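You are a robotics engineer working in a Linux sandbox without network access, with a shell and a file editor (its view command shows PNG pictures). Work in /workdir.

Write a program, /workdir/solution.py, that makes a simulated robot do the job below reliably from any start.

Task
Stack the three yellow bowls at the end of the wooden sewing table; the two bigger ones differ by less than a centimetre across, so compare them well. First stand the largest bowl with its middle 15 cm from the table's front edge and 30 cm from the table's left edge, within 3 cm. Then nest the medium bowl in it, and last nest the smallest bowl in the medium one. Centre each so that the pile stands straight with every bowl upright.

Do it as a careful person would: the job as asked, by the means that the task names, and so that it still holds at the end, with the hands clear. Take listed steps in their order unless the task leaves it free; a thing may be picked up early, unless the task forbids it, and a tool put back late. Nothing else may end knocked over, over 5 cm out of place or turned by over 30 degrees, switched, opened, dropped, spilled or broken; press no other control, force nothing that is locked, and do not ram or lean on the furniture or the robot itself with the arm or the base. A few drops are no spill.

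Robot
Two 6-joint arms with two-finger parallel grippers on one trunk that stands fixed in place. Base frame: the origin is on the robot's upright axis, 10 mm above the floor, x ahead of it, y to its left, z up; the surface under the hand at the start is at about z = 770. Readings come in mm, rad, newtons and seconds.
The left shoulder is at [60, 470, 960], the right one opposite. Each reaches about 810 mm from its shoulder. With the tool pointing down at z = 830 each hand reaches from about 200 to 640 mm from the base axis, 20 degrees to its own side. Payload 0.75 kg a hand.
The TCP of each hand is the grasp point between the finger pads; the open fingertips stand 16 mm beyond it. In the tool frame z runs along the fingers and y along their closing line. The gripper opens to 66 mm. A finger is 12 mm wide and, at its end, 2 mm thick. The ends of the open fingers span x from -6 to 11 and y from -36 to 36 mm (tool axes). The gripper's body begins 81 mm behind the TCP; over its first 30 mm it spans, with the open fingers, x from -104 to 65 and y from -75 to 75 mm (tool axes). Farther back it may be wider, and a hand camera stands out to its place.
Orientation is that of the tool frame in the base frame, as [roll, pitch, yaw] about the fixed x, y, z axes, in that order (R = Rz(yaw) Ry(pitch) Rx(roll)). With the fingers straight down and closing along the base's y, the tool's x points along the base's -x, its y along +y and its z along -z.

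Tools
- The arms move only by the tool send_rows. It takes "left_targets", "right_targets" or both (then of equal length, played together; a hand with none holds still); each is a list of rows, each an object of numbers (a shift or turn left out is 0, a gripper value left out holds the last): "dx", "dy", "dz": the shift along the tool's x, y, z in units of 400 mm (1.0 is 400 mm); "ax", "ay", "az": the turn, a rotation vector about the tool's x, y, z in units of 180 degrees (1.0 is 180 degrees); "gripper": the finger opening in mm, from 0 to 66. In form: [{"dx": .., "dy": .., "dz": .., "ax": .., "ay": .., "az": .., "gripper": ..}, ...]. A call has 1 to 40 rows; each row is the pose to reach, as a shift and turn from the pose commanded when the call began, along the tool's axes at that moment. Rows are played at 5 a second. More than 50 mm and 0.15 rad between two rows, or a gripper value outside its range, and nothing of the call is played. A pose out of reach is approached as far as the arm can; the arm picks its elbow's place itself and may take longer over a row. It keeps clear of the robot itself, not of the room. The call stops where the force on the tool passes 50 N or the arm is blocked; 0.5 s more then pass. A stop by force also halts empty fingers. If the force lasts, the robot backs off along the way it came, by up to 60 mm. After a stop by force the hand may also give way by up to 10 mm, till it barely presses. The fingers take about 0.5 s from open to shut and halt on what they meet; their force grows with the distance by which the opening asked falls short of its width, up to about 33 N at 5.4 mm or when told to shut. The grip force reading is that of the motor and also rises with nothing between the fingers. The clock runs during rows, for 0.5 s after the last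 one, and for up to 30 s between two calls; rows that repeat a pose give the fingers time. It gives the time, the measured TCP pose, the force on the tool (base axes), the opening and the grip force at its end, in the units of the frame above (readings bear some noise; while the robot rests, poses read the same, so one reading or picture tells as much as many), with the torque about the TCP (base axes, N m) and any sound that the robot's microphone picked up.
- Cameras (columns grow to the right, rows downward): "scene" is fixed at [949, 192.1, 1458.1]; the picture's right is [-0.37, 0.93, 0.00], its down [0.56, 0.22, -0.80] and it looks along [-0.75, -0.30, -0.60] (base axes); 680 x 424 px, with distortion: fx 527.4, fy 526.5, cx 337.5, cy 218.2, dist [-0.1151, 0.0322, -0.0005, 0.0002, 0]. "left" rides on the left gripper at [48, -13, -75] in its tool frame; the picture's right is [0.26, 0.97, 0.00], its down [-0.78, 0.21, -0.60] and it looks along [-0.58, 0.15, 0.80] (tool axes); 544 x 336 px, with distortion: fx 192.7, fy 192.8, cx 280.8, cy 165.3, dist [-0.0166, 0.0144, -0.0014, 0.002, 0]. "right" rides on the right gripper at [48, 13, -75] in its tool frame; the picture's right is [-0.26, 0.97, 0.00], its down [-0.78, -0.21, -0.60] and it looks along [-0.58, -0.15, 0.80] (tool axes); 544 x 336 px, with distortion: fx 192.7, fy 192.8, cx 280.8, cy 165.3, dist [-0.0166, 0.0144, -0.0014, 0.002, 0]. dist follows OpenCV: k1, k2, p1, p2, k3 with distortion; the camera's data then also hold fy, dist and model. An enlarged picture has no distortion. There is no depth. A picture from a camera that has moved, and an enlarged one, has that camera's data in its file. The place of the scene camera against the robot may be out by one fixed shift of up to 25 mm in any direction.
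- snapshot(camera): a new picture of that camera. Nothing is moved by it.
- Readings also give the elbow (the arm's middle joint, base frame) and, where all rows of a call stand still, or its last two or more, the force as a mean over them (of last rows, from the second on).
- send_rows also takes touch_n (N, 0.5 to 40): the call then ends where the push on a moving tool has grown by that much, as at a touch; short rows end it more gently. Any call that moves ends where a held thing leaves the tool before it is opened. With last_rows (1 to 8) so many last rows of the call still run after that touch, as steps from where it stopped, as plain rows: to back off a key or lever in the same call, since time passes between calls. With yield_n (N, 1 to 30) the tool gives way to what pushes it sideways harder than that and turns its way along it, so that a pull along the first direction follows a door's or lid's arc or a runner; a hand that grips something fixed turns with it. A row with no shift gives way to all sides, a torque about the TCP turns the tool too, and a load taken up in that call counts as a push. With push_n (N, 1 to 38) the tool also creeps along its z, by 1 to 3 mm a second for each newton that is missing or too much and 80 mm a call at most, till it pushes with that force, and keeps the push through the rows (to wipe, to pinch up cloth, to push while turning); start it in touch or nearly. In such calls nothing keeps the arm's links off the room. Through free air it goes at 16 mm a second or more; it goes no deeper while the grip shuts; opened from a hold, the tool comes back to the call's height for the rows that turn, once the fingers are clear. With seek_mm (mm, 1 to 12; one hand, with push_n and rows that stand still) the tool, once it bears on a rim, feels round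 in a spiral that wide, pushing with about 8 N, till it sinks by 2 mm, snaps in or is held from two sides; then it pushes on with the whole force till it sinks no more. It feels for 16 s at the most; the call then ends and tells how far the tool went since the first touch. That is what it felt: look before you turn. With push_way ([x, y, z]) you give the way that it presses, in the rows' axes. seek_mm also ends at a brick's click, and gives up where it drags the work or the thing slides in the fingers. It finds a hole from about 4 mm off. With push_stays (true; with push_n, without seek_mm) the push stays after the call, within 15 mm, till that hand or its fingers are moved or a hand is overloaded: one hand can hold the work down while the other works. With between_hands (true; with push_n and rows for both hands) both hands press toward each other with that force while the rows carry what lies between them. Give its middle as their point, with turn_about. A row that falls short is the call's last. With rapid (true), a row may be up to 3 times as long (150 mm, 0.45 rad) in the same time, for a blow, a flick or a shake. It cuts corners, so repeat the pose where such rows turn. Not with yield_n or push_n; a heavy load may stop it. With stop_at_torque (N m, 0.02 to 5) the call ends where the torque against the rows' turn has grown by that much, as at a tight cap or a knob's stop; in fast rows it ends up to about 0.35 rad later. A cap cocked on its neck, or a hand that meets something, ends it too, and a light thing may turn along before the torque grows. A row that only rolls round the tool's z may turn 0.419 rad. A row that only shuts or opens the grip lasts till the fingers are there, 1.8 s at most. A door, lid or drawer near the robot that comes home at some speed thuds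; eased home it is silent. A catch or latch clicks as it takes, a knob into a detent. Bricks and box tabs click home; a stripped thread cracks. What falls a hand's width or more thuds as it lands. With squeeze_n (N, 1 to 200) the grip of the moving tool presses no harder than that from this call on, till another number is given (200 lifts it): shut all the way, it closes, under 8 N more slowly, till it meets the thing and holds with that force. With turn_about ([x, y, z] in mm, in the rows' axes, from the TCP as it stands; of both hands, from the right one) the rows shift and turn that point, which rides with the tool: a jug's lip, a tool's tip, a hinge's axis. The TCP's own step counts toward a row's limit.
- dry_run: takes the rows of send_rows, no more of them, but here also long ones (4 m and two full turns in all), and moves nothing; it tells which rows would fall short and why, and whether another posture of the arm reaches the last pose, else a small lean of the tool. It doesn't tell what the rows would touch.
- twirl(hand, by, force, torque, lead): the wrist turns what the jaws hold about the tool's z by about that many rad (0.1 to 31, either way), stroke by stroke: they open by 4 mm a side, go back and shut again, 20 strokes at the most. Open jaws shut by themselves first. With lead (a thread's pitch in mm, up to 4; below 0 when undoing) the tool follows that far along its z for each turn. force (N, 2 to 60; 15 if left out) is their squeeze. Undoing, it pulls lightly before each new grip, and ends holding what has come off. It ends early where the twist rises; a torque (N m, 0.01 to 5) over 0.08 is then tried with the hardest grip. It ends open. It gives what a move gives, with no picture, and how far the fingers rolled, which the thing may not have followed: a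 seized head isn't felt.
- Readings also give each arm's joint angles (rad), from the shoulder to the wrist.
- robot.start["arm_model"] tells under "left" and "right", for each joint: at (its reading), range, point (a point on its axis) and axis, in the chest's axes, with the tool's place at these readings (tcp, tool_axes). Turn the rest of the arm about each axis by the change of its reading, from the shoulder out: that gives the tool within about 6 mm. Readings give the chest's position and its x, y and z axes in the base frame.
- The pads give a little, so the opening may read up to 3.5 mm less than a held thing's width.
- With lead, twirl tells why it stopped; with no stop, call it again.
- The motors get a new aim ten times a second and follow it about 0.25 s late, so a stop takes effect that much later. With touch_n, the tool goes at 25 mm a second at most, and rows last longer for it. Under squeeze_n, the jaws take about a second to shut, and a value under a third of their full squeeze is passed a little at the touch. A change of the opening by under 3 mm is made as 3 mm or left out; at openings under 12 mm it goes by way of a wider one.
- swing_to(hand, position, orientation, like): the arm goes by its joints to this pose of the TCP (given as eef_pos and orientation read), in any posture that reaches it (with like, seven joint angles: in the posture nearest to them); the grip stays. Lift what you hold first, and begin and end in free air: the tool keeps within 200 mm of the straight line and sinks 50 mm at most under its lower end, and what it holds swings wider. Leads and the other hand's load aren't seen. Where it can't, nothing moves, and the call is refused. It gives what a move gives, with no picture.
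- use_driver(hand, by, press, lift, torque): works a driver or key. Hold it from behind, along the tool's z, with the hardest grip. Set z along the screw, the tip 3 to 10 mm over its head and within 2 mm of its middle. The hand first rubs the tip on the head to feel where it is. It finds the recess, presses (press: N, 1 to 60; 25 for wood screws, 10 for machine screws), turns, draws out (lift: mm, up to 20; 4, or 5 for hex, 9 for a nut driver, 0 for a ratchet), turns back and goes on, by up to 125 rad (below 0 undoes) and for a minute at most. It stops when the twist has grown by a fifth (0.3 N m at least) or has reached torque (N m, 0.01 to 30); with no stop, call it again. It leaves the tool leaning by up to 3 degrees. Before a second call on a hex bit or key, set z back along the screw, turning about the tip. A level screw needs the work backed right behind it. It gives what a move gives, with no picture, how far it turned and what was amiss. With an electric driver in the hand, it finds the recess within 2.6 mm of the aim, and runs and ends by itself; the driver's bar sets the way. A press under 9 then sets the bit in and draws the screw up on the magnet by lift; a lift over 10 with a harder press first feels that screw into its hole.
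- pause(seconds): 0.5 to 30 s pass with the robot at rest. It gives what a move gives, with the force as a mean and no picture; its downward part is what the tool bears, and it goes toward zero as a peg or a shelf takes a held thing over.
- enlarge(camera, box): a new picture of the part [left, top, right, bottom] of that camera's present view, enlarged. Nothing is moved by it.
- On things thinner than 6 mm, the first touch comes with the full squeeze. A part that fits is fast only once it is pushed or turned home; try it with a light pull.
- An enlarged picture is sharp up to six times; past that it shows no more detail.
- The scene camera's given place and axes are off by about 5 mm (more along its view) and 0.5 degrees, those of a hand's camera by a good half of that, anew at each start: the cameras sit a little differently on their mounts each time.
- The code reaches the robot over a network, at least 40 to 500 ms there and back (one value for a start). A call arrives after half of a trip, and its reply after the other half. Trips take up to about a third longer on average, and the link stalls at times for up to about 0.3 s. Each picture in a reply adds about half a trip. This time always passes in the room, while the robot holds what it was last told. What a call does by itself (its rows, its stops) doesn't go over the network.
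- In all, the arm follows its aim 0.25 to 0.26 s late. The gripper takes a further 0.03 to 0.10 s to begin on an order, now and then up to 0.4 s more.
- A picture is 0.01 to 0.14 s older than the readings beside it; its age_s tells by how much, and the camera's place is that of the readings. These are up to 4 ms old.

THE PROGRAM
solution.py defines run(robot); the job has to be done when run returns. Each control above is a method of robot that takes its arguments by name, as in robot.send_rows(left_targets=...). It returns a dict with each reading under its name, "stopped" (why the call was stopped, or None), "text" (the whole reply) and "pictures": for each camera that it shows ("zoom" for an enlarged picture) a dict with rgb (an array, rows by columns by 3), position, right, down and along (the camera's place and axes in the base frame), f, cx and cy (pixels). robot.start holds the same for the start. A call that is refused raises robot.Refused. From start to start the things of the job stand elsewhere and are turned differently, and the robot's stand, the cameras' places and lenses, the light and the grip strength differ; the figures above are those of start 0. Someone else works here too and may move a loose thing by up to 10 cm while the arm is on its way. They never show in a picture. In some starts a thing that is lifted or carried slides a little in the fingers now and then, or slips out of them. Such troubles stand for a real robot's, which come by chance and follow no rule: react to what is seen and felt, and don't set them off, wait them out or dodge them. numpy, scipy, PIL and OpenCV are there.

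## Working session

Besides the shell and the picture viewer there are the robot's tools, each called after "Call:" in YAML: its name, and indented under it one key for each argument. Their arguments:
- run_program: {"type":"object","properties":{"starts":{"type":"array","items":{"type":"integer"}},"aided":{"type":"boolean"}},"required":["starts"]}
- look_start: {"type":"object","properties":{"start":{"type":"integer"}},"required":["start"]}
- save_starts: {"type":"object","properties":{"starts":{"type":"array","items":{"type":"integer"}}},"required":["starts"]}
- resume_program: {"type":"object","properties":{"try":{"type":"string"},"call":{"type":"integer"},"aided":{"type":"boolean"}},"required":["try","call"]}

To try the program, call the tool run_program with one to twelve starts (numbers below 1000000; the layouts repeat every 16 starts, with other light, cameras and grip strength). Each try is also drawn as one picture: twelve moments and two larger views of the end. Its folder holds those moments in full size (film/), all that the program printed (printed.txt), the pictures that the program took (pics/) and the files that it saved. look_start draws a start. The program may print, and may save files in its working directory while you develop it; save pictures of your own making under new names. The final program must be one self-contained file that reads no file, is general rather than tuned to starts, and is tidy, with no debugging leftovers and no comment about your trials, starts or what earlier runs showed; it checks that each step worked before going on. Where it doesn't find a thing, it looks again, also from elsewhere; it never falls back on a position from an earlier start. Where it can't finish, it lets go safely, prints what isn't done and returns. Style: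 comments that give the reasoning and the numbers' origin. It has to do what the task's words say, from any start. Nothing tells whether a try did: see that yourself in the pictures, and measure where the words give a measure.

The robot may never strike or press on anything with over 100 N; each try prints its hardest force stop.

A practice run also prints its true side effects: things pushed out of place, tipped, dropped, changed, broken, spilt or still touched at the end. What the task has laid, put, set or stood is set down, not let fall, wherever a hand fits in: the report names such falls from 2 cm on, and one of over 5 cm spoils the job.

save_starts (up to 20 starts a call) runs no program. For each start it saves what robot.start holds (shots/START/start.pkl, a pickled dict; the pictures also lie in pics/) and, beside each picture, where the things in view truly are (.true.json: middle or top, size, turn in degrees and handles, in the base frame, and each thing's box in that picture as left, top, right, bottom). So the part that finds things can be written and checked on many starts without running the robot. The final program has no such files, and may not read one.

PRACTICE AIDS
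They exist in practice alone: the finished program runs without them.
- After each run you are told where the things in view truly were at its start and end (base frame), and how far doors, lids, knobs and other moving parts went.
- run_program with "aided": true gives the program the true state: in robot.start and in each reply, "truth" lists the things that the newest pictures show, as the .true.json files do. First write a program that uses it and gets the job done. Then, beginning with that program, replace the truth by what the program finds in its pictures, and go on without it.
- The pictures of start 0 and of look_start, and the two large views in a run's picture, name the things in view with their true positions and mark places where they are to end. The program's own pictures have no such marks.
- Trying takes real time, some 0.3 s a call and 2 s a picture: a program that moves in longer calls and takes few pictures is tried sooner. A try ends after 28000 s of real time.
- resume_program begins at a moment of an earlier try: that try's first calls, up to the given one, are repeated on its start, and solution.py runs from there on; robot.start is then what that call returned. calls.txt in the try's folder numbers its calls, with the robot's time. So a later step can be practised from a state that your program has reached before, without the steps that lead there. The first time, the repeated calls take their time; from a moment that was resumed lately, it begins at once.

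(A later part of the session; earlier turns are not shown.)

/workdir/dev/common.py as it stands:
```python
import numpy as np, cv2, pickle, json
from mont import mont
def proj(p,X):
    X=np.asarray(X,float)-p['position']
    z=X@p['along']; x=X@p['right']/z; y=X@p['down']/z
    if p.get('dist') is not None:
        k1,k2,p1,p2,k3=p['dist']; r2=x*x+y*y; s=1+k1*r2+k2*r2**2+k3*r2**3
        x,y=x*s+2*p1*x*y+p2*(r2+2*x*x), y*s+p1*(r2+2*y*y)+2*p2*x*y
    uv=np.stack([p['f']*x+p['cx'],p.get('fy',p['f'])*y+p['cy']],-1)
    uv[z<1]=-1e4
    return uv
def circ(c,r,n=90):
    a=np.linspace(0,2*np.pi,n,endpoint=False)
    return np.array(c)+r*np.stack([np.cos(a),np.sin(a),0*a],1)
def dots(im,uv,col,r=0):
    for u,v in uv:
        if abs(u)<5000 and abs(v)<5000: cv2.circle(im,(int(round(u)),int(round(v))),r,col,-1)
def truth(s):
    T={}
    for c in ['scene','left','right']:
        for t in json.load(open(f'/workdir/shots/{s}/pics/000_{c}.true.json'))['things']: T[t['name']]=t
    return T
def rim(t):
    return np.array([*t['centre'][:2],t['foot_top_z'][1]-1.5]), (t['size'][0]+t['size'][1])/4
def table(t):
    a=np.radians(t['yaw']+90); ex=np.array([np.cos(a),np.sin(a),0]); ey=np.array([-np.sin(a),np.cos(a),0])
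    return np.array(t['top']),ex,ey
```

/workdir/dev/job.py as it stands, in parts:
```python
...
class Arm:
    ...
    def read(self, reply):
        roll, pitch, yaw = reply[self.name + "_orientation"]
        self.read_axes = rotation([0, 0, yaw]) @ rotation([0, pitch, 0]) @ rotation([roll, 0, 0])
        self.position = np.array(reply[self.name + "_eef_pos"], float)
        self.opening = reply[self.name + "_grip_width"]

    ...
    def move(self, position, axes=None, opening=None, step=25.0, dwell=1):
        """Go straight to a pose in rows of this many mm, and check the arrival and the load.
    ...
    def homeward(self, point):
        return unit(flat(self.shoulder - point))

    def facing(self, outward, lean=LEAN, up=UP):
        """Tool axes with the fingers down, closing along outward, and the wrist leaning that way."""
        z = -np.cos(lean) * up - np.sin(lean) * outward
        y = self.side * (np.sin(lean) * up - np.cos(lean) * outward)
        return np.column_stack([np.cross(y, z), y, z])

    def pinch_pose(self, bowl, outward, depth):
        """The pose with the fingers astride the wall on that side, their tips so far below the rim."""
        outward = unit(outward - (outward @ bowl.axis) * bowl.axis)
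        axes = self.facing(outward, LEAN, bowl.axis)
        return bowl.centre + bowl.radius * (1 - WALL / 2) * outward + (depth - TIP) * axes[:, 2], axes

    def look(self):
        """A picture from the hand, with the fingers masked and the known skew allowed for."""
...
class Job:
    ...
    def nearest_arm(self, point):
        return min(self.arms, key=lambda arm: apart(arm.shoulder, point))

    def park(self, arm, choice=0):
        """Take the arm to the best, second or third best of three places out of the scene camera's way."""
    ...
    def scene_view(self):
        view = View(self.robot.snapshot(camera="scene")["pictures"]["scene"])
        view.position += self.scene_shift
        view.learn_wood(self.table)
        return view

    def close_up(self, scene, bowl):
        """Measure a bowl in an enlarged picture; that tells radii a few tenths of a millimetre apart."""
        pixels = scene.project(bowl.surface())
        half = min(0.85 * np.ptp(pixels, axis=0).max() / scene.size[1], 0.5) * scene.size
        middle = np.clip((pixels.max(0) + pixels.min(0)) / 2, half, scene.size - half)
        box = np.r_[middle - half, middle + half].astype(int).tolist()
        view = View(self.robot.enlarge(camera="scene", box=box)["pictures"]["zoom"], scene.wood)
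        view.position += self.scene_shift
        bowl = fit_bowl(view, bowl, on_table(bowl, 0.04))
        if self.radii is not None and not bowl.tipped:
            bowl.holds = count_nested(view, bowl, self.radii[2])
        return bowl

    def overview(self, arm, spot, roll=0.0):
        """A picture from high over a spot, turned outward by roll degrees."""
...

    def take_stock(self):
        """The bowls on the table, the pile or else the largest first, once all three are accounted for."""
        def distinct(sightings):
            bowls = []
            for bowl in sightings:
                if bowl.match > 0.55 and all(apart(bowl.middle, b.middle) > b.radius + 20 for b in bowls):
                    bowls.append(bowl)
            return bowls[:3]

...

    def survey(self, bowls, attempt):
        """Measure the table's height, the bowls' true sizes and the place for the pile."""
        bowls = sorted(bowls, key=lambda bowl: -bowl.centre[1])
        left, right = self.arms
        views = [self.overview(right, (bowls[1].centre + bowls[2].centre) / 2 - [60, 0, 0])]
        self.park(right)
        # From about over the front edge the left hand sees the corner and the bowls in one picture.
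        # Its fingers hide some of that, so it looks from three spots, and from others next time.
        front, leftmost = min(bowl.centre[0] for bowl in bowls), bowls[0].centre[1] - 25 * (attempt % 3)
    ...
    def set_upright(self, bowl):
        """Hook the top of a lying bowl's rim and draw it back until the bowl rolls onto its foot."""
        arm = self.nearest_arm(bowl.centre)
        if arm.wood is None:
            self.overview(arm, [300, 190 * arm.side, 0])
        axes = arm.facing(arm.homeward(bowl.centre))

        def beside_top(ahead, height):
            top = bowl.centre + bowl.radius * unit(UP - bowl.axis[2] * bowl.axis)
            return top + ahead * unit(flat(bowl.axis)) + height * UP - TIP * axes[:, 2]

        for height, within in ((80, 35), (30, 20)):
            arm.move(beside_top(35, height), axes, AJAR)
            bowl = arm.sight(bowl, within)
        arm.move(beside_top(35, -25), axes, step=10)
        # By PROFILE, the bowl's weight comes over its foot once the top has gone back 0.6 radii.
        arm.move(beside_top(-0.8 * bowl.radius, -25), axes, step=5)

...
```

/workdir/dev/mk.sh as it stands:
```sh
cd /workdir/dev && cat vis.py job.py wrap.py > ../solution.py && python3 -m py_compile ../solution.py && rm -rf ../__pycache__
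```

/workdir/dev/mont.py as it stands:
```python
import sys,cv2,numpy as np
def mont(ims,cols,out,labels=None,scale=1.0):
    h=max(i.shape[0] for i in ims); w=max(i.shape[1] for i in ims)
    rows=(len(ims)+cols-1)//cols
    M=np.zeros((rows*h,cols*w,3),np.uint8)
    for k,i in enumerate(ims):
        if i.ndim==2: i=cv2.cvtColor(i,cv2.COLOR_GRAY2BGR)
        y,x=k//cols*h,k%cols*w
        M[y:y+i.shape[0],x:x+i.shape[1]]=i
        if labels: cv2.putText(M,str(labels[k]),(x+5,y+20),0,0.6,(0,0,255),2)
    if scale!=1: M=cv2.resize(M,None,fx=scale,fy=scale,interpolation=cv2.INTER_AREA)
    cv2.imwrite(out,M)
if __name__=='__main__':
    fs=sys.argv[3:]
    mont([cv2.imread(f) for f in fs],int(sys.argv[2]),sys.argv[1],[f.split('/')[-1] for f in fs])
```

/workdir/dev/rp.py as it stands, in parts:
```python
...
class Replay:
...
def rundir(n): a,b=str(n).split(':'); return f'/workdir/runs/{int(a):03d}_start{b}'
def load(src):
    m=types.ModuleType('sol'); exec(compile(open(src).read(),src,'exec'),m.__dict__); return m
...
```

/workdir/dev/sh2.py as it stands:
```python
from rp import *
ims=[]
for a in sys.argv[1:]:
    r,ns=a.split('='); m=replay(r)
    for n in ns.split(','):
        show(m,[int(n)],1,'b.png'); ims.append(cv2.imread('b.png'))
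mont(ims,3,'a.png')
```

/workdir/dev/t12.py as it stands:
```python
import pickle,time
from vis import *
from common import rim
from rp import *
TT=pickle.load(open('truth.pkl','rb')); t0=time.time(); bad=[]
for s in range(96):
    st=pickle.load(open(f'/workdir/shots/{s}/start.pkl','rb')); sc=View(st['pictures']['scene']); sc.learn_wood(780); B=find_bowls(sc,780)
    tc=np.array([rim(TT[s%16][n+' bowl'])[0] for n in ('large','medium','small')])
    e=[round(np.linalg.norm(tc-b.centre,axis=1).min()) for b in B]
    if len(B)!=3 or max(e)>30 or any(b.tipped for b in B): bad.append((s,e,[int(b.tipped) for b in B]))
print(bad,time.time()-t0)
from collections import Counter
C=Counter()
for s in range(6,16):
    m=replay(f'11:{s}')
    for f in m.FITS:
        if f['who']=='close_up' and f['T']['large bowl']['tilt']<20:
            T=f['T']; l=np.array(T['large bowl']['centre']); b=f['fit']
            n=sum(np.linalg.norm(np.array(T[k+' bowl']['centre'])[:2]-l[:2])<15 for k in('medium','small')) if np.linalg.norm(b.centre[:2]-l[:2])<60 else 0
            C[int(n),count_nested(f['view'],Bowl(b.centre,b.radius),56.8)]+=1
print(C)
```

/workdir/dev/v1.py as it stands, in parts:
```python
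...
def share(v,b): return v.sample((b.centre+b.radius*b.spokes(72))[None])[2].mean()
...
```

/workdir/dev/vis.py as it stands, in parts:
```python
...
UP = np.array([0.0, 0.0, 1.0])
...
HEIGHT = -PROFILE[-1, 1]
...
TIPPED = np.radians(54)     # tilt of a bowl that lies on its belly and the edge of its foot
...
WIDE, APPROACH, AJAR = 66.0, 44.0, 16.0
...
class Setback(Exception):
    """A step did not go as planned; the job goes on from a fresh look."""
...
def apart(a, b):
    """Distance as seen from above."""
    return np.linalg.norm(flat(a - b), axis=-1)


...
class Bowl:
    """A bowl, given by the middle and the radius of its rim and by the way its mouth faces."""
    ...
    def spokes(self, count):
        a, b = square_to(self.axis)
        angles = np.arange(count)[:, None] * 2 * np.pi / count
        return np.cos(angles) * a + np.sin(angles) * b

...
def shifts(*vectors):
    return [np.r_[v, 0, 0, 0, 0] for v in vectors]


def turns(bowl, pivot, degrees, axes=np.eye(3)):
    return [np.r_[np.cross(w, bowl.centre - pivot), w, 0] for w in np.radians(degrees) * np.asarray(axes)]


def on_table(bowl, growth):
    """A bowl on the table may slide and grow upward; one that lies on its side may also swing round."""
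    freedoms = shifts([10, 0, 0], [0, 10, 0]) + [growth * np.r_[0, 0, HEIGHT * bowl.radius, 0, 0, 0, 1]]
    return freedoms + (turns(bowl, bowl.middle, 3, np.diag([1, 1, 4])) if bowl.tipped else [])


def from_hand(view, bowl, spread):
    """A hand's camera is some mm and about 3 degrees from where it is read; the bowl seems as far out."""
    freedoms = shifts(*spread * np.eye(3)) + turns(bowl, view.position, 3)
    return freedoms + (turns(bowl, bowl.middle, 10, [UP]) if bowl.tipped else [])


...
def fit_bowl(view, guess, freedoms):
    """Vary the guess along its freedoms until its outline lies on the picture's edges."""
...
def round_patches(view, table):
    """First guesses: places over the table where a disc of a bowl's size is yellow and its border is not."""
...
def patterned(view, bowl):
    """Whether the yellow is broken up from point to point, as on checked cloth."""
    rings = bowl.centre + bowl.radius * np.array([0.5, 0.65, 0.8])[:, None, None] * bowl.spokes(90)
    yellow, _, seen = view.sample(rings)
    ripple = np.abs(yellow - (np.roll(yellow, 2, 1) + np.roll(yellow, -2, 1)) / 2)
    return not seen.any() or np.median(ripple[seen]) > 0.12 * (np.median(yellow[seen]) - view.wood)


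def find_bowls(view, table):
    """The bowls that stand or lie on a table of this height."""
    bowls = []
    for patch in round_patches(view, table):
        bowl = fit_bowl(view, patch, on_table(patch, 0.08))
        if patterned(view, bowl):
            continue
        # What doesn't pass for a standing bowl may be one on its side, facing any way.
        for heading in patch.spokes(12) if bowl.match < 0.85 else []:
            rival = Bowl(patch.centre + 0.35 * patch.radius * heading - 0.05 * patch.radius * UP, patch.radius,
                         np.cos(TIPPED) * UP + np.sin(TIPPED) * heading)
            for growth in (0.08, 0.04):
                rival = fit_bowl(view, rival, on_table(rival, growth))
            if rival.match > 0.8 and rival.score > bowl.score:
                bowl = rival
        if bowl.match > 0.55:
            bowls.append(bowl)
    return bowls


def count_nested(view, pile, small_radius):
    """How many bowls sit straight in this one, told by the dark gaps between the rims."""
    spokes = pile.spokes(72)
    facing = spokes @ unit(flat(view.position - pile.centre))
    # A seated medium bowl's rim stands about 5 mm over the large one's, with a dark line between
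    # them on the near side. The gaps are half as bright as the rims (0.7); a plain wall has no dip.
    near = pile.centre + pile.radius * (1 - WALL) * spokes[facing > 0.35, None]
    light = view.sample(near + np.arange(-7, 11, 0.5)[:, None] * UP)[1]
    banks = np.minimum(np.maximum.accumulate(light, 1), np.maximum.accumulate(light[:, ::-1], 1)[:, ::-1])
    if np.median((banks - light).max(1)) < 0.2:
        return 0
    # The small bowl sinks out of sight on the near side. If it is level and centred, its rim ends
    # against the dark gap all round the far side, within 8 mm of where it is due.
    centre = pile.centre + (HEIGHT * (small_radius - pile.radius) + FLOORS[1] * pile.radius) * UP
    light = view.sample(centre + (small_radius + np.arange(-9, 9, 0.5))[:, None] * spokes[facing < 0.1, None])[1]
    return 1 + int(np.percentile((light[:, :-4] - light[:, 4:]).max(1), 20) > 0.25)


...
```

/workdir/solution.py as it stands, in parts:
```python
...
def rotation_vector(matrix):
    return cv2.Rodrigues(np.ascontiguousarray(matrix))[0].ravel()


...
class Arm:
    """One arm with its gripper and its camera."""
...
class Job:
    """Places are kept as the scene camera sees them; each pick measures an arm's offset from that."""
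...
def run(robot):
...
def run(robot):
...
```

View /workdir/dev/a.png

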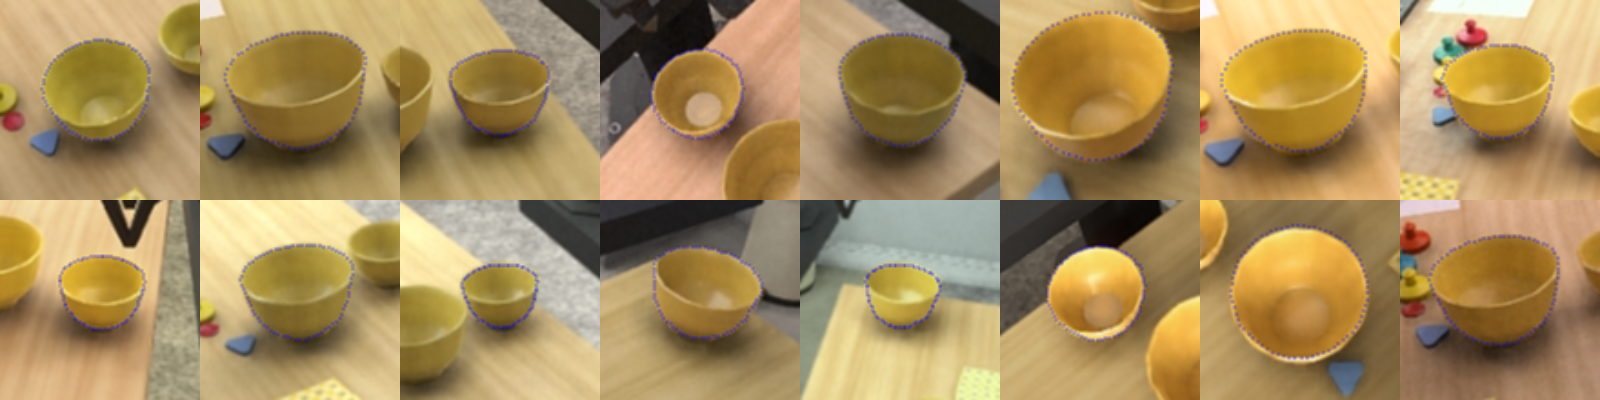

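```bash
cd /workdir/dev; python3 - <<'E'
s=open('vis.py').read()
a=s.index('def find_bowls'); b=s.index('def count_nested')
s=s[:a]+'''def find_bowls(view, table):
    """All that may be a bowl on a table of this height, fitted as if it stood upright."""
    fits = [fit_bowl(view, patch, on_table(patch, 0.08)) for patch in round_patches(view, table)]
    return [bowl for bowl in fits if bowl.match > 0.3 and not patterned(view, bowl)]


'''+s[b:]
s=s.replace('''    """A bowl on the table may slide and grow upward; one that lies on its side may also swing round."""
    freedoms = shifts([10, 0, 0], [0, 10, 0]) + [growth * np.r_[0, 0, HEIGHT * bowl.radius, 0, 0, 0, 1]]
    return freedoms + (turns(bowl, bowl.middle, 3, np.diag([1, 1, 4])) if bowl.tipped else [])
''','''    """A bowl that stands on the table may slide, and grow upward by this share."""
    return shifts([10, 0, 0], [0, 10, 0]) + [growth * np.r_[0, 0, HEIGHT * bowl.radius, 0, 0, 0, 1]]
''')
open('vis.py','w').write(s)
s=open('job.py').read()
a=s.index('    def take_stock'); b=s.index('    def survey')
s=s[:a]+'''    def examine(self, doubt):
        """Look down on a doubtful bowl: from aslant, one on its side can pass for a standing one."""
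        arm = self.nearest_arm(doubt.centre)
        if arm.wood is None:
            self.overview(arm, [300, 190 * arm.side, 0])
        position, axes = arm.pinch_pose(doubt, arm.homeward(doubt.centre), -130)
        arm.move(position, axes, WIDE)
        view = arm.look()
        self.park(arm)
        fits = [doubt] + [Bowl(doubt.centre + 0.35 * doubt.radius * heading, doubt.radius,
                               np.cos(TIPPED) * UP + np.sin(TIPPED) * heading) for heading in doubt.spokes(12)]
        for spread in (12, 5):
            fits = [fit_bowl(view, fit, from_hand(view, fit, spread)) for fit in fits]
        bowl = max(fits, key=lambda fit: fit.score)
        # Of a standing bowl, the scene camera still has the better measure if it saw over half of it.
        return doubt if bowl.match > 0.55 and doubt.match > 0.55 and not bowl.tipped else bowl

    def take_stock(self):
        """The bowls on the table, the pile or else the largest first, once all three are accounted for."""
        def new(bowl, known):
            return all(apart(bowl.middle, other.middle) > other.radius + 20 for other in known)

        def count(known):
            return sum(1 + bowl.holds for bowl in known)

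        # An arm may hide a bowl, or part of one: look again with the arms elsewhere.
        bowls, doubts = [], []
        for choice in range(3):
            if count(bowls) < 3:
                for arm in self.arms:
                    self.park(arm, choice)
                scene = self.scene_view()
                for bowl in find_bowls(scene, self.table):
                    if new(bowl, bowls):
                        bowl = self.close_up(scene, bowl)
                        (bowls if bowl.match > 0.8 else doubts).append(bowl)
        # The hands look at what is left in doubt, and then for what the scene camera can't see at all.
        doubts.sort(key=lambda bowl: bowl.match)
        lookouts = [(arm, [x, 190 * arm.side, 0]) for x in (430, 300) for arm in self.arms]
        while count(bowls) < 3 and (doubts or lookouts):
            if not doubts:
                arm, spot = lookouts.pop()
                doubts = find_bowls(self.overview(arm, spot), self.table)
                self.park(arm)
            elif new(doubt := doubts.pop(), bowls) and (bowl := self.examine(doubt)).match > 0.55:
                bowls.append(bowl)
        if count(bowls) != 3 and not any(bowl.tipped for bowl in bowls):
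            raise Setback(f"{count(bowls)} bowls are seen standing straight, not 3")
        return sorted(bowls, key=lambda bowl: (-bowl.holds, -bowl.radius))

'''+s[b:]
s=s.replace('''        if arm.wood is None:
            self.overview(arm, [300, 190 * arm.side, 0])
        axes = arm.facing(arm.homeward(bowl.centre))
''','''        axes = arm.facing(arm.homeward(bowl.centre))
''').replace("if self.radii is not None and not bowl.tipped:","if self.radii is not None:")
open('job.py','w').write(s)
E
sh mk.sh; sed -i 's/max(e)>30/max(e)>45/; /^from collections/,$d' t12.py; python3 t12.py
```

```text
[(10, [27, 35, 37, 105], [0, 0, 0, 0]), (12, [10, 7, 14, 267], [0, 0, 0, 0]), (30, [21, 11, 21, 98], [0, 0, 0, 0]), (32, [11, 14, 14, 89], [0, 0, 0, 0]), (33, [24, 27, 33, 109], [0, 0, 0, 0]), (35, [21, 23, 37, 128], [0, 0, 0, 0]), (68, [34, 48, 51], [0, 0, 0]), (71, [10, 14, 14, 235], [0, 0, 0, 0]), (73, [46, 31, 45], [0, 0, 0]), (77, [10, 24, 23, 112], [0, 0, 0, 0]), (85, [32, 35, 41, 110], [0, 0, 0, 0]), (86, [30, 30, 23, 116], [0, 0, 0, 0]), (90, [16, 13, 16, 84], [0, 0, 0, 0]), (94, [7, 18, 14, 99], [0, 0, 0, 0])] 16.9631564617157
```

Call:
run_program:
  starts: [6,10,14,12,68]
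  aided: true

```text
start 6: the program ran to its end; ended at 128 s after 97 calls; force stops 0; side effects: none; picture: runs/014_start6/film.png
truly, at the start (base frame, mm): large bowl middle [473.0, -211.0, 829.0], turned 84.0 degrees; sewing table top top [402.0, -1119.0, 784.0], turned -96.0 degrees; medium bowl middle [442.0, 195.0, 827.0], turned -168.0 degrees; small bowl middle [322.0, -179.0, 818.0], turned 87.0 degrees; marking chalk middle [562.0, -232.0, 788.0], turned 43.0 degrees; coat button middle [574.0, -292.0, 787.0], turned -73.0 degrees; pattern weight middle [570.0, -332.0, 803.0], turned 84.0 degrees; hem piece middle [600.0, -31.0, 785.0], its own corners [[674.0, -114.0, 785.0], [693.0, 22.0, 786.0], [528.0, 48.0, 786.0], [509.0, -88.0, 786.0]], 100% lying open
truly, at the end (base frame, mm): large bowl middle [403.0, -11.0, 829.0], turned 103.0 degrees; sewing table top top [402.0, -1119.0, 784.0], turned -96.0 degrees; medium bowl middle [403.0, -11.0, 839.0], turned 163.0 degrees; small bowl middle [403.0, -10.0, 835.0], turned 74.0 degrees; pattern weight middle [556.0, -452.0, 803.0], turned 84.0 degrees; pattern weight middle [583.0, -394.0, 803.0], turned 84.0 degrees; pattern weight middle [570.0, -332.0, 803.0], turned 84.0 degrees; tracing sheet middle [559.0, -613.0, 785.0], its own corners [[640.0, -692.0, 785.0], [656.0, -553.0, 785.0], [477.0, -533.0, 785.0], [461.0, -672.0, 785.0]], 100% lying open; coat button middle [574.0, -292.0, 787.0], turned -73.0 degrees; marking chalk middle [562.0, -232.0, 788.0], turned 43.0 degrees
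truly, parts that move: hand crank machine crank turns from 0 (shut) to 360 (open) degrees: 0 at the start, 0 to 0 on the way, 0 at the end; presser feet drawer slides from 0 (shut) to 328 (open) mm: 0 at the start, 0 to 0 on the way, 0 at the end; hand crank machine bobbin drawer slides from 0 (shut) to 55 (open) mm: 0 at the start, 0 to 0 on the way, 0 at the end; light pad key slides from 0 (shut) to 3 (open) mm: -0 at the start, -0 to -0 on the way, -0 at the end; zippers drawer slides from 0 (shut) to 328 (open) mm: 0 at the start, 0 to 0 on the way, 0 at the end; hand crank machine needle bar slides from 0 (shut) to 24 (open) mm: 0 at the start, 0 to 0 on the way, 0 at the end; hand crank machine presser foot slides from 0 (shut) to 13 (open) mm: 0 at the start, 0 to 0 on the way, 0 at the end
SURVEY goal [411.6  -7.9 778.3] radii [76.5 72.7 58.1] shift [-0.7  0.6 -4.9]
Done: the three bowls stand nested at their place.

start 10: the program ran to its end; ended at 141 s after 95 calls; force stops 0; side effects: none; picture: runs/014_start10/film.png
truly, at the start (base frame, mm): large bowl middle [508.0, -205.0, 825.0], turned 89.0 degrees; sewing table top top [528.0, -1115.0, 780.0], turned -91.0 degrees; medium bowl middle [411.0, 189.0, 823.0], turned -120.0 degrees; small bowl middle [346.0, -181.0, 813.0], turned 70.0 degrees; marking chalk middle [599.0, -217.0, 784.0], turned 49.0 degrees; coat button middle [617.0, -275.0, 783.0], turned 113.0 degrees; pattern weight middle [617.0, -316.0, 799.0], turned 89.0 degrees; pattern weight middle [636.0, -376.0, 799.0], turned 89.0 degrees; pattern weight middle [615.0, -436.0, 799.0], turned 89.0 degrees; hem piece middle [616.0, -14.0, 781.0], its own corners [[699.0, -88.0, 781.0], [704.0, 49.0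, 781.0], [537.0, 58.0, 781.0], [532.0, -79.0, 782.0]], 100% lying open
truly, at the end (base frame, mm): large bowl middle [430.0, -15.0, 825.0], turned 111.0 degrees; sewing table top top [528.0, -1115.0, 780.0], turned -91.0 degrees; medium bowl middle [430.0, -15.0, 834.0], turned -137.0 degrees; small bowl middle [434.0, -15.0, 831.0], turned 23.0 degrees; pattern weight middle [615.0, -436.0, 799.0], turned 89.0 degrees; pattern weight middle [617.0, -316.0, 799.0], turned 89.0 degrees; pattern weight middle [636.0, -376.0, 799.0], turned 89.0 degrees; coat button middle [617.0, -275.0, 783.0], turned 113.0 degrees; tracing sheet middle [634.0, -596.0, 781.0], its own corners [[723.0, -667.0, 780.0], [724.0, -527.0, 780.0], [544.0, -525.0, 780.0], [543.0, -665.0, 781.0]], 100% lying open; marking chalk middle [599.0, -217.0, 784.0], turned 49.0 degrees
truly, parts that move: hand crank machine crank turns from 0 (shut) to 360 (open) degrees: 0 at the start, 0 to 0 on the way, 0 at the end; presser feet drawer slides from 0 (shut) to 328 (open) mm: 0 at the start, 0 to 0 on the way, 0 at the end; hand crank machine bobbin drawer slides from 0 (shut) to 55 (open) mm: 0 at the start, 0 to 0 on the way, 0 at the end; light pad key slides from 0 (shut) to 3 (open) mm: -0 at the start, -0 to -0 on the way, -0 at the end; zippers drawer slides from 0 (shut) to 328 (open) mm: 53.9 at the start, 53.9 to 53.9 on the way, 53.9 at the end; hand crank machine needle bar slides from 0 (shut) to 24 (open) mm: 0 at the start, 0 to 0 on the way, 0 at the end
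SURVEY goal [432.7 -26.7 776.5] radii [74.7 71.2 56.5] shift [ 10.9   1.7 -17. ]
Done: the three bowls stand nested at their place.

start 14: the program ran to its end; ended at 163 s after 108 calls; force stops 0; side effects: none; picture: runs/014_start14/film.png
truly, at the start (base frame, mm): large bowl middle [488.0, -178.0, 831.0], turned 93.0 degrees; sewing table top top [568.0, -1085.0, 787.0], turned -87.0 degrees; medium bowl middle [376.0, 204.0, 829.0], turned -152.0 degrees; small bowl middle [321.0, -161.0, 820.0], turned 71.0 degrees; marking chalk middle [574.0, -179.0, 791.0], turned -127.0 degrees; coat button middle [602.0, -240.0, 789.0], turned 116.0 degrees; pattern weight middle [604.0, -282.0, 806.0], turned 93.0 degrees; hem piece middle [584.0, 20.0, 787.0], its own corners [[672.0, -49.0, 787.0], [668.0, 88.0, 788.0], [501.0, 86.0, 788.0], [505.0, -51.0, 788.0]], 100% lying open; pattern weight middle [627.0, -341.0, 806.0], turned 93.0 degrees
truly, at the end (base frame, mm): large bowl middle [400.0, 6.0, 831.0], turned 118.0 degrees; sewing table top top [568.0, -1085.0, 787.0], turned -87.0 degrees; medium bowl middle [400.0, 6.0, 838.0], turned -164.0 degrees; small bowl middle [402.0, 8.0, 834.0], turned 36.0 degrees; pattern weight middle [611.0, -402.0, 806.0], turned 93.0 degrees; pattern weight middle [627.0, -341.0, 806.0], turned 93.0 degrees; pattern weight middle [604.0, -282.0, 806.0], turned 93.0 degrees; tracing sheet middle [639.0, -560.0, 787.0], its own corners [[733.0, -625.0, 787.0], [725.0, -486.0, 787.0], [546.0, -495.0, 787.0], [553.0, -635.0, 787.0]], 100% lying open; coat button middle [602.0, -240.0, 789.0], turned 116.0 degrees; marking chalk middle [574.0, -179.0, 791.0], turned -127.0 degrees
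truly, parts that move: hand crank machine crank turns from 0 (shut) to 360 (open) degrees: 0 at the start, 0 to 0 on the way, 0 at the end; hand crank machine bobbin drawer slides from 0 (shut) to 55 (open) mm: 0 at the start, 0 to 0 on the way, 0 at the end; presser feet drawer slides from 0 (shut) to 328 (open) mm: 0 at the start, 0 to 0 on the way, 0 at the end; hand crank machine needle bar slides from 0 (shut) to 24 (open) mm: 0 at the start, 0 to 0 on the way, 0 at the end; zippers drawer slides from 0 (shut) to 328 (open) mm: 0 at the start, 0 to 0 on the way, 0 at the end; hand crank machine presser foot slides from 0 (shut) to 13 (open) mm: 0 at the start, 0 to 0 on the way, 0 at the end; hand crank machine foot lever turns from 0 (shut) to 50 (open) degrees: 0 at the start, 0 to 0 on the way, 0 at the end
SURVEY goal [410.1   2.9 788. ] radii [74.8 70.8 57. ] shift [ 10.1   5.8 -11.3]
Setback: the bowl is not where it was seen last; looking again.
Done: the three bowls stand nested at their place.

start 12: the program ran to its end; ended at 154 s after 120 calls; force stops 0; side effects: none; picture: runs/014_start12/film.png
truly, at the start (base frame, mm): large bowl middle [445.0, -220.0, 830.0], turned 90.0 degrees; medium bowl middle [351.0, 174.0, 828.0], turned 154.0 degrees; small bowl middle [288.0, -182.0, 819.0], turned 176.0 degrees; coat button middle [555.0, -289.0, 788.0], turned 113.0 degrees; pattern weight middle [555.0, -330.0, 805.0], turned 90.0 degrees; pattern weight middle [575.0, -390.0, 805.0], turned 90.0 degrees; hem piece middle [552.0, -28.0, 786.0], its own corners [[635.0, -102.0, 786.0], [639.0, 36.0, 787.0], [472.0, 43.0, 787.0], [468.0, -94.0, 787.0]], 100% lying open; pattern weight middle [555.0, -450.0, 805.0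], turned 90.0 degrees; thread spool middle [775.0, -180.0, 1073.0], turned -177.0 degrees; presser feet drawer middle [439.0, 30.0, 641.0], slid to 0.0 (shut 0.0, open 328.0)
truly, at the end (base frame, mm): large bowl middle [374.0, -19.0, 830.0], turned 137.0 degrees; sewing table top top [474.0, -1130.0, 786.0], turned -90.0 degrees; medium bowl middle [374.0, -19.0, 837.0], turned 137.0 degrees; small bowl middle [376.0, -17.0, 833.0], turned 144.0 degrees; pattern weight middle [555.0, -450.0, 805.0], turned 90.0 degrees; pattern weight middle [555.0, -330.0, 805.0], turned 90.0 degrees; pattern weight middle [575.0, -390.0, 805.0], turned 90.0 degrees; coat button middle [555.0, -289.0, 788.0], turned 113.0 degrees; marking chalk middle [536.0, -231.0, 790.0], turned -131.0 degrees; tracing sheet middle [575.0, -610.0, 786.0], its own corners [[664.0, -680.0, 786.0], [665.0, -540.0, 786.0], [485.0, -540.0, 786.0], [484.0, -680.0, 786.0]], 100% lying open
truly, parts that move: presser feet drawer slides from 0 (shut) to 328 (open) mm: 0 at the start, 0 to 0 on the way, 0 at the end; hand crank machine crank turns from 0 (shut) to 360 (open) degrees: 0 at the start, 0 to 0 on the way, 0 at the end; hand crank machine bobbin drawer slides from 0 (shut) to 55 (open) mm: 0 at the start, 0 to 0 on the way, 0 at the end; zippers drawer slides from 0 (shut) to 328 (open) mm: 0 at the start, 0 to 0 on the way, 0 at the end; hand crank machine needle bar slides from 0 (shut) to 24 (open) mm: 0 at the start, 0 to 0 on the way, 0 at the end; hand crank machine presser foot slides from 0 (shut) to 13 (open) mm: 0 at the start, 0 to 0 on the way, 0 at the end; hand crank machine foot lever turns from 0 (shut) to 50 (open) degrees: 0 at the start, 0 to 0 on the way, 0 at the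 end
SURVEY goal [369.5 -26.8 770. ] radii [77.5 73.3 58.9] shift [-1.4 -2.8 -5.4]
Done: the three bowls stand nested at their place.

start 68: the program ran to its end; ended at 175 s after 117 calls; force stops 0; side effects: none; picture: runs/014_start68/film.png
truly, at the start (base frame, mm): large bowl middle [493.0, -201.0, 833.0], turned 85.0 degrees; sewing table top top [445.0, -1110.0, 790.0], turned -95.0 degrees; medium bowl middle [434.0, 200.0, 831.0], turned -60.0 degrees; small bowl middle [336.0, -181.0, 822.0], turned 3.0 degrees; marking chalk middle [583.0, -219.0, 794.0], turned -135.0 degrees; coat button middle [597.0, -279.0, 792.0], turned -72.0 degrees; pattern weight middle [593.0, -320.0, 809.0], turned 85.0 degrees
truly, at the end (base frame, mm): large bowl middle [420.0, -6.0, 833.0], turned 115.0 degrees; sewing table top top [445.0, -1110.0, 790.0], turned -95.0 degrees; medium bowl middle [420.0, -6.0, 840.0], turned -64.0 degrees; small bowl middle [422.0, -2.0, 836.0], turned -61.0 degrees; pattern weight middle [583.0, -439.0, 809.0], turned 85.0 degrees; pattern weight middle [608.0, -381.0, 809.0], turned 85.0 degrees; pattern weight middle [593.0, -320.0, 809.0], turned 85.0 degrees; tracing sheet middle [589.0, -600.0, 790.0], its own corners [[673.0, -678.0, 790.0], [685.0, -538.0, 790.0], [506.0, -523.0, 790.0], [494.0, -662.0, 790.0]], 100% lying open; coat button middle [597.0, -279.0, 792.0], turned -72.0 degrees; marking chalk middle [583.0, -219.0, 794.0], turned -135.0 degrees
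truly, parts that move: hand crank machine crank turns from 0 (shut) to 360 (open) degrees: 0 at the start, 0 to 0 on the way, 0 at the end; presser feet drawer slides from 0 (shut) to 328 (open) mm: 0 at the start, 0 to 0 on the way, 0 at the end; hand crank machine bobbin drawer slides from 0 (shut) to 55 (open) mm: 0 at the start, 0 to 0 on the way, 0 at the end; light pad key slides from 0 (shut) to 3 (open) mm: -0 at the start, -0 to -0 on the way, -0 at the end; zippers drawer slides from 0 (shut) to 328 (open) mm: 0 at the start, 0 to 0 on the way, 0 at the end; hand crank machine feed dog slides from -3 (shut) to 3 (open) mm: 0 at the start, 0 to 0 on the way, 0 at the end; hand crank machine needle bar slides from 0 (shut) to 24 (open) mm: 0 at the start, 0 to 0 on the way, 0 at the end; hand crank machine presser foot slides from 0 (shut) to 13 (open) mm: 0 at the start, 0 to 0 on the way, 0 at the end
SURVEY goal [407.8 -21.1 791.1] radii [73.1 69.4 55.4] shift [ 3.5  6.2 -7.1]
Setback: the bowl is not in the fingers; looking again.
Done: the three bowls stand nested at their place.
```

```bash
cd /workdir/dev; python3 - <<'E'
s=open('summ.py').read()
s=s.replace("elif l[0].isalpha(): sb.append(re.sub(r'.*\\): ','',l.replace('etback: the ',':'))[:34])","elif l[0].isalpha() and not l.startswith('Done'): sb.append(re.sub(r'.*\\): ','',l.replace('Setback: the ',''))[:30])")
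open('summ.py','w').write(s)
E
python3 summ.py 14; grep -h "corner goal" ../runs/014_start{12,68}/log.txt | tr -s ' ' | tr '\n' ' '; echo; cat > lg.sh <<'E'
# usage: lg.sh run:start from to [drop-regex]
d=/workdir/runs/$(printf %03d ${1%%:*})_start${1##*:}
awk -v a=$2 -v b=$3 '$1~/^[0-9]+$/{n=$1} n>=a&&n<=b' $d/log.txt | grep -Ev "${4:-^$}" | sed 's/ F\[[^]]*\]//' | tr -s ' ' | cut -c1-125
E
sh lg.sh 14:12 24 42 "close_up.* [ms] err"
```

```text
6: L/M 1.052 goal(-2,3) pile (-7,6) (-7,5) (-7,5) fall end 11 (0,0) (1,0) 
10: L/M 1.049 goal(1,0) pile (2,2) (3,1) (1,4) fall end 1 (0,0) (4,0) 
12: L/M 1.057 goal(-2,10) pile (-3,23) (6,11) (7,7) (10,12) fall end 15 (0,1) (3,1) 
14: L/M 1.056 goal(6,-1) pile (5,-1) (6,0) (6,0) fall end 6 (0,1) (3,1) ['bowl is not where it was seen ']
68: L/M 1.053 goal(-2,-8) pile (-2,-3) (-1,-2) (-7,-4) fall end 9 (0,1) (4,1) ['bowl is not in the fingers; lo']
 corner goal [366. -26. 770.] 297  corner goal [368.6 -27. 770. ] 243  corner goal [376.6 -28. 770. ] 120  corner goal [407.8 -21.1 791.1] 142 
 24 fit sight [ 445.8 -215.4 862.3] R77.5 tilt [1.2 0.9] d [-9.7 18.6 0.9] m0.94 s0.82 l err [ -0.1 3.9 -12.6]
 25 t36 r pick<stand n7 at [ 378 -255 897] err [1.8 0.6 2.4] w43.9 
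 26 fit sight [ 447. -213.2 869.7] R77.5 tilt [-1.9 1.3] d [-0.9 0.6 4.6] m0.90 s0.73 l err [ 3.5 5.7 -5.2]
 27 t37 r pick<stand n5 at [ 383 -250 858] err [ 0.5 -0.5 -0.5] w43.9 
 28 fit sight [ 447.1 -213.1 868.7] R77.5 tilt [1.5 0.5] d [ 1. -0.5 0.3] m0.92 s0.62 l err [ 0.9 6.5 -6.3]
 29 t39 r pick<stand n5 at [ 382 -250 856] err [-0.9 -0.4 -2. ] w3.3 
 30 t41 r pick<stand n5 at [ 381 -251 883] err [-0.8 -1. -3.4] w3.3 
 TRUE l [ 443 -221 858] tilt 2 foot 814 R 73.5
 31 fit inspect_load [ 443.8 -215.6 898.7] R77.5 tilt [-1.5 -0.2] d [-2.1 -1.5 11. ] m1.00 s0.36 l err [ 2. 5.5 -4.2]
 31 fit inspect_load [ 446. -210.2 884.7] R77.5 tilt [-0.8 1.8] d [-2.6 2.5 9.6] m0.74 s0.45 l err [ 3.6 9.4 -18.3]
 depth 30
 32 t42 r stand<step n2 at [ 382 -250 889] err [0.6 0.8 0.6] w3.3 
 33 t45 r stand<step n11 at [322 -68 890] err [ 1. -2.2 0. ] w3.3 
 TRUE l [362 -12 863] tilt 1 foot 818 R 73.5
 34 fit inspect_load [361.8 -7.5 902.5] R77.5 tilt [0.3 1.1] d [-0.9 -1.5 10.6] m1.00 s0.35 l err [-0.4 3.7 -5.5]
 34 fit inspect_load [361.1 -3.3 892. ] R77.5 tilt [-0.1 2. ] d [-3. 0.6 12.9] m0.94 s0.42 l err [ -0.8 7.1 -15.9]
 depth 30
 35 t47 r settle<stand n4 at [320 -67 863] err [-1.2 -0.4 0.8] w3.3 
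 36 t48 r stand<step n3 at [321 -64 856] err [0.2 2.2 2.3] w3.3 
 TRUE l [362 -7 831] tilt 1 foot 786 R 73.5
 38 t50 r release<release n5 at [321 -64 856] err [-0.3 0.5 -0.1] w16.5 
 39 t52 r release<release n8 at [318 -68 904] err [-0. 0.4 -1.9] w16.5 
 40 t54 r park<take_stock n6 at [318 -68 966] err [-0.2 0.2 1.2] w16.5 
 41 t58 r park<take_stock n17 at [ 321 -440 1031] err [1.4 0.1 0.8] w65.3 
 TRUE l [362 -6 830] tilt 0 foot 786 R 73.5
```

```bash
cd /workdir/dev; sh lg.sh 14:68 3 24 "park|overview"; python3 sh2.py 14:68=11,13,15
```

```text
 4 fit close_up [407.7 179.8 864. ] R71.2 tilt [0. 0.] d [-0.6 0.5 0.7] m1.00 s1.00 m err [-26.3 -20.2 -8.3]
 5 fit close_up [ 466.1 -239.7 868.4] R74.9 tilt [0. 0.] d [-0.7 1.1 0.7] m0.95 s1.00 l err [-26.9 -38.7 -8. ]
 6 fit close_up [ 303. -218.2 847. ] R56.8 tilt [0. 0.] d [-0. 1.7 0.6] m0.99 s1.00 s err [-33. -37.2 -7.8]
 stock [([466, -240], 74.9, 0, False), ([408, 180], 71.2, 0, False), ([303, -218], 56.8, 0, False)]
 16 fit match_bowls [422.5 202.6 897.7] R71.2 tilt [-1.5 -3.6] d [14.8 22.7 33.7] m1.00 s0.10 m err [-10.4 5.2 25.5]
 16 fit match_bowls [ 327.6 -167.9 839.8] R56.8 tilt [-2.8 -5.7] d [24.6 50.3 -7.2] m1.00 s0.96 s err [ -6.8 16.4 -14.8]
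 16 fit match_bowls [ 489.7 -221.5 880.9] R74.9 tilt [-2.8 -1.7] d [23.6 18.2 12.4] m0.19 s0.87 l err [ -1.2 -19.3 4.5]
 16 fit match_bowls [379.7 167.2 848.9] R71.2 tilt [3.5 1.2] d [-28. -12.6 -15.1] m0.04 s0.91 m err [-56.8 -33.7 -23.3]
 16 fit match_bowls [ 303.2 -190.1 817.5] R56.8 tilt [ 0.7 -3.7] d [ 0.2 28.1 -29.5] m0.10 s1.00 s err [-33.2 -7. -37.2]
 16 fit match_bowls [ 431.2 -245.7 851.8] R74.9 tilt [ 2.8 -1. ] d [-34.9 -6. -16.6] m0.17 s0.55 l err [-63.9 -44. -24.6]
 16 fit match_bowls [384.7 156.9 838.2] R71.2 tilt [3.8 2.4] d [-23. -22.9 -25.8] m0.11 s0.83 m err [-52. -44.8 -33.9]
 16 fit match_bowls [ 308.4 -205.7 837.7] R56.8 tilt [-0. -1.5] d [ 5.4 12.5 -9.3] m0.09 s0.97 s err [-27.5 -23.8 -17.1]
 16 fit match_bowls [ 466.1 -239.7 868.4] R74.9 tilt [0. 0.] d [0. 0. 0.] m0.00 s0.00 l err [-26.9 -38.7 -8. ]
 16 fit match_bowls [388.3 168.9 845.4] R71.2 tilt [2.6 1.3] d [-19.4 -10.9 -18.6] m0.17 s0.58 m err [-47.6 -32.1 -26.8]
 16 fit match_bowls [ 312.9 -207.5 843.8] R56.8 tilt [-0.6 -0.9] d [ 9.8 10.7 -3.2] m0.00 s0.54 s err [-22.8 -26. -11. ]
 16 fit match_bowls [ 466.1 -239.7 868.4] R74.9 tilt [0. 0.] d [0. 0. 0.] m0.00 s0.00 l err [-26.9 -38.7 -8. ]
 corner goal [407.8 -21.1 791.1] 142
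SURVEY goal [407.8 -21.1 791.1] radii [73.1 69.4 55.4] shift [ 3.5 6.2 -7.1]
 20 fit close_up [ 473.3 -213.6 877.4] R73.1 tilt [0. 0.] d [-0.4 1.1 0.7] m0.97 s1.00 l err [-19.7 -12.6 2. ]
 21 fit close_up [416.3 195.5 873.1] R69.4 tilt [0. 0.] d [-0.6 0.3 0.7] m1.00 s1.00 m err [-17.7 -4.5 1.9]
 22 fit close_up [ 314.3 -192.7 856.5] R55.4 tilt [0. 0.] d [0. 1.5 0.5] m0.99 s1.00 s err [-21.7 -11.7 2.5]
 stock [([473, -214], 73.1, 0, False), ([416, 195], 69.4, 0, False), ([314, -193], 55.4, 0, False)]
 24 t41 r pick<stand n10 at [ 391 -264 980] err [ 2.3 -1.6 -4.5] w43.9 
```

View /workdir/dev/a.png

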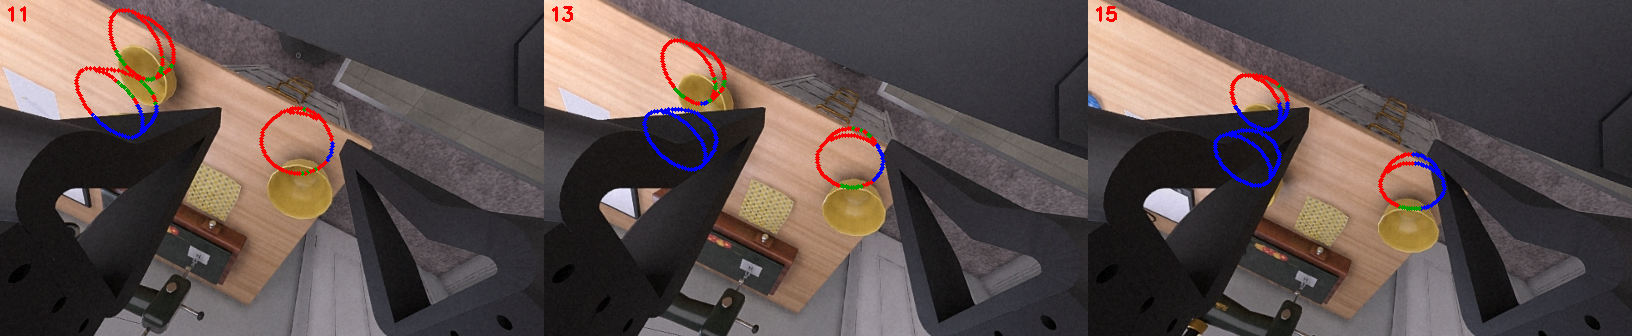

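```bash
cd /workdir/dev; cat > t14.py <<'E'
from rp import *
np.set_printoptions(precision=0,suppress=True,linewidth=200)
for r in [f'11:{s}' for s in (7,8,9,11,13,15)]+[f'14:{s}' for s in (6,10,12,14,68)]:
    d=rundir(r); m=load(d+'/solution.py'); m.R=Replay(d); pk=m.Job.pick; out={'left':[],'right':[]}
    il=m.Arm.inspect_load
    def f(self,*a):
        fr=sys._getframe(1)
        if fr.f_code.co_name=='pick': out[self.name].append(' '.join(f'{x:.0f}' for x in np.degrees(m.rotation_vector(self.skew))[:2])+' | '+' '.join(f'{x:.0f}' for x in fr.f_locals['bowl'].centre-fr.f_locals['target'].centre))
        return il(self,*a)
    m.Arm.inspect_load=f
    with contextlib.redirect_stdout(io.StringIO()): m.run(m.R)
    print(r,out['right'],out['left'])
E
python3 t14.py
```

```text
11:7 ['2 0 | -3 -3 1', '2 1 | -3 -3 3'] ['-3 -1 | -6 -1 0']
11:8 ['2 3 | -3 -8 -0', '2 4 | -0 -10 1'] ['0 2 | -3 -10 2']
11:9 ['1 -3 | 2 -5 7', '-1 -3 | 9 -10 7', '3 -1 | 8 -7 7', '2 -2 | 8 -7 7'] ['-2 1 | 10 -1 0']
11:11 ['0 -0 | -11 3 4', '1 2 | -10 -2 4'] ['-0 3 | -4 -2 2']
11:13 ['1 -0 | 1 9 3', '-0 -1 | 6 10 3'] ['-3 -0 | 9 7 12']
11:15 ['2 -2 | -1 8 -2', '2 -2 | 2 -0 -1', '5 3 | -5 1 1', '5 3 | -5 1 1', '5 3 | -5 0 1'] ['-4 2 | 1 5 2']
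14:6 ['1 2 | 4 -6 -1', '-1 2 | 7 -0 2'] ['-0 1 | 2 -5 6']
14:10 ['1 -2 | -2 19 2', '-1 2 | -4 14 -3'] ['-2 1 | -1 5 0']
14:12 ['1 -2 | -9 21 7', '1 -1 | -1 10 10', '2 1 | -9 15 8'] ['-0 2 | -2 -2 10']
14:14 ['1 1 | -11 4 -2', '2 2 | -11 6 -1'] ['-1 -3 | -15 -8 1']
14:68 ['-1 0 | 24 11 -3', '-3 -1 | 26 12 -4'] ['-1 -4 | 19 -6 -0']
```

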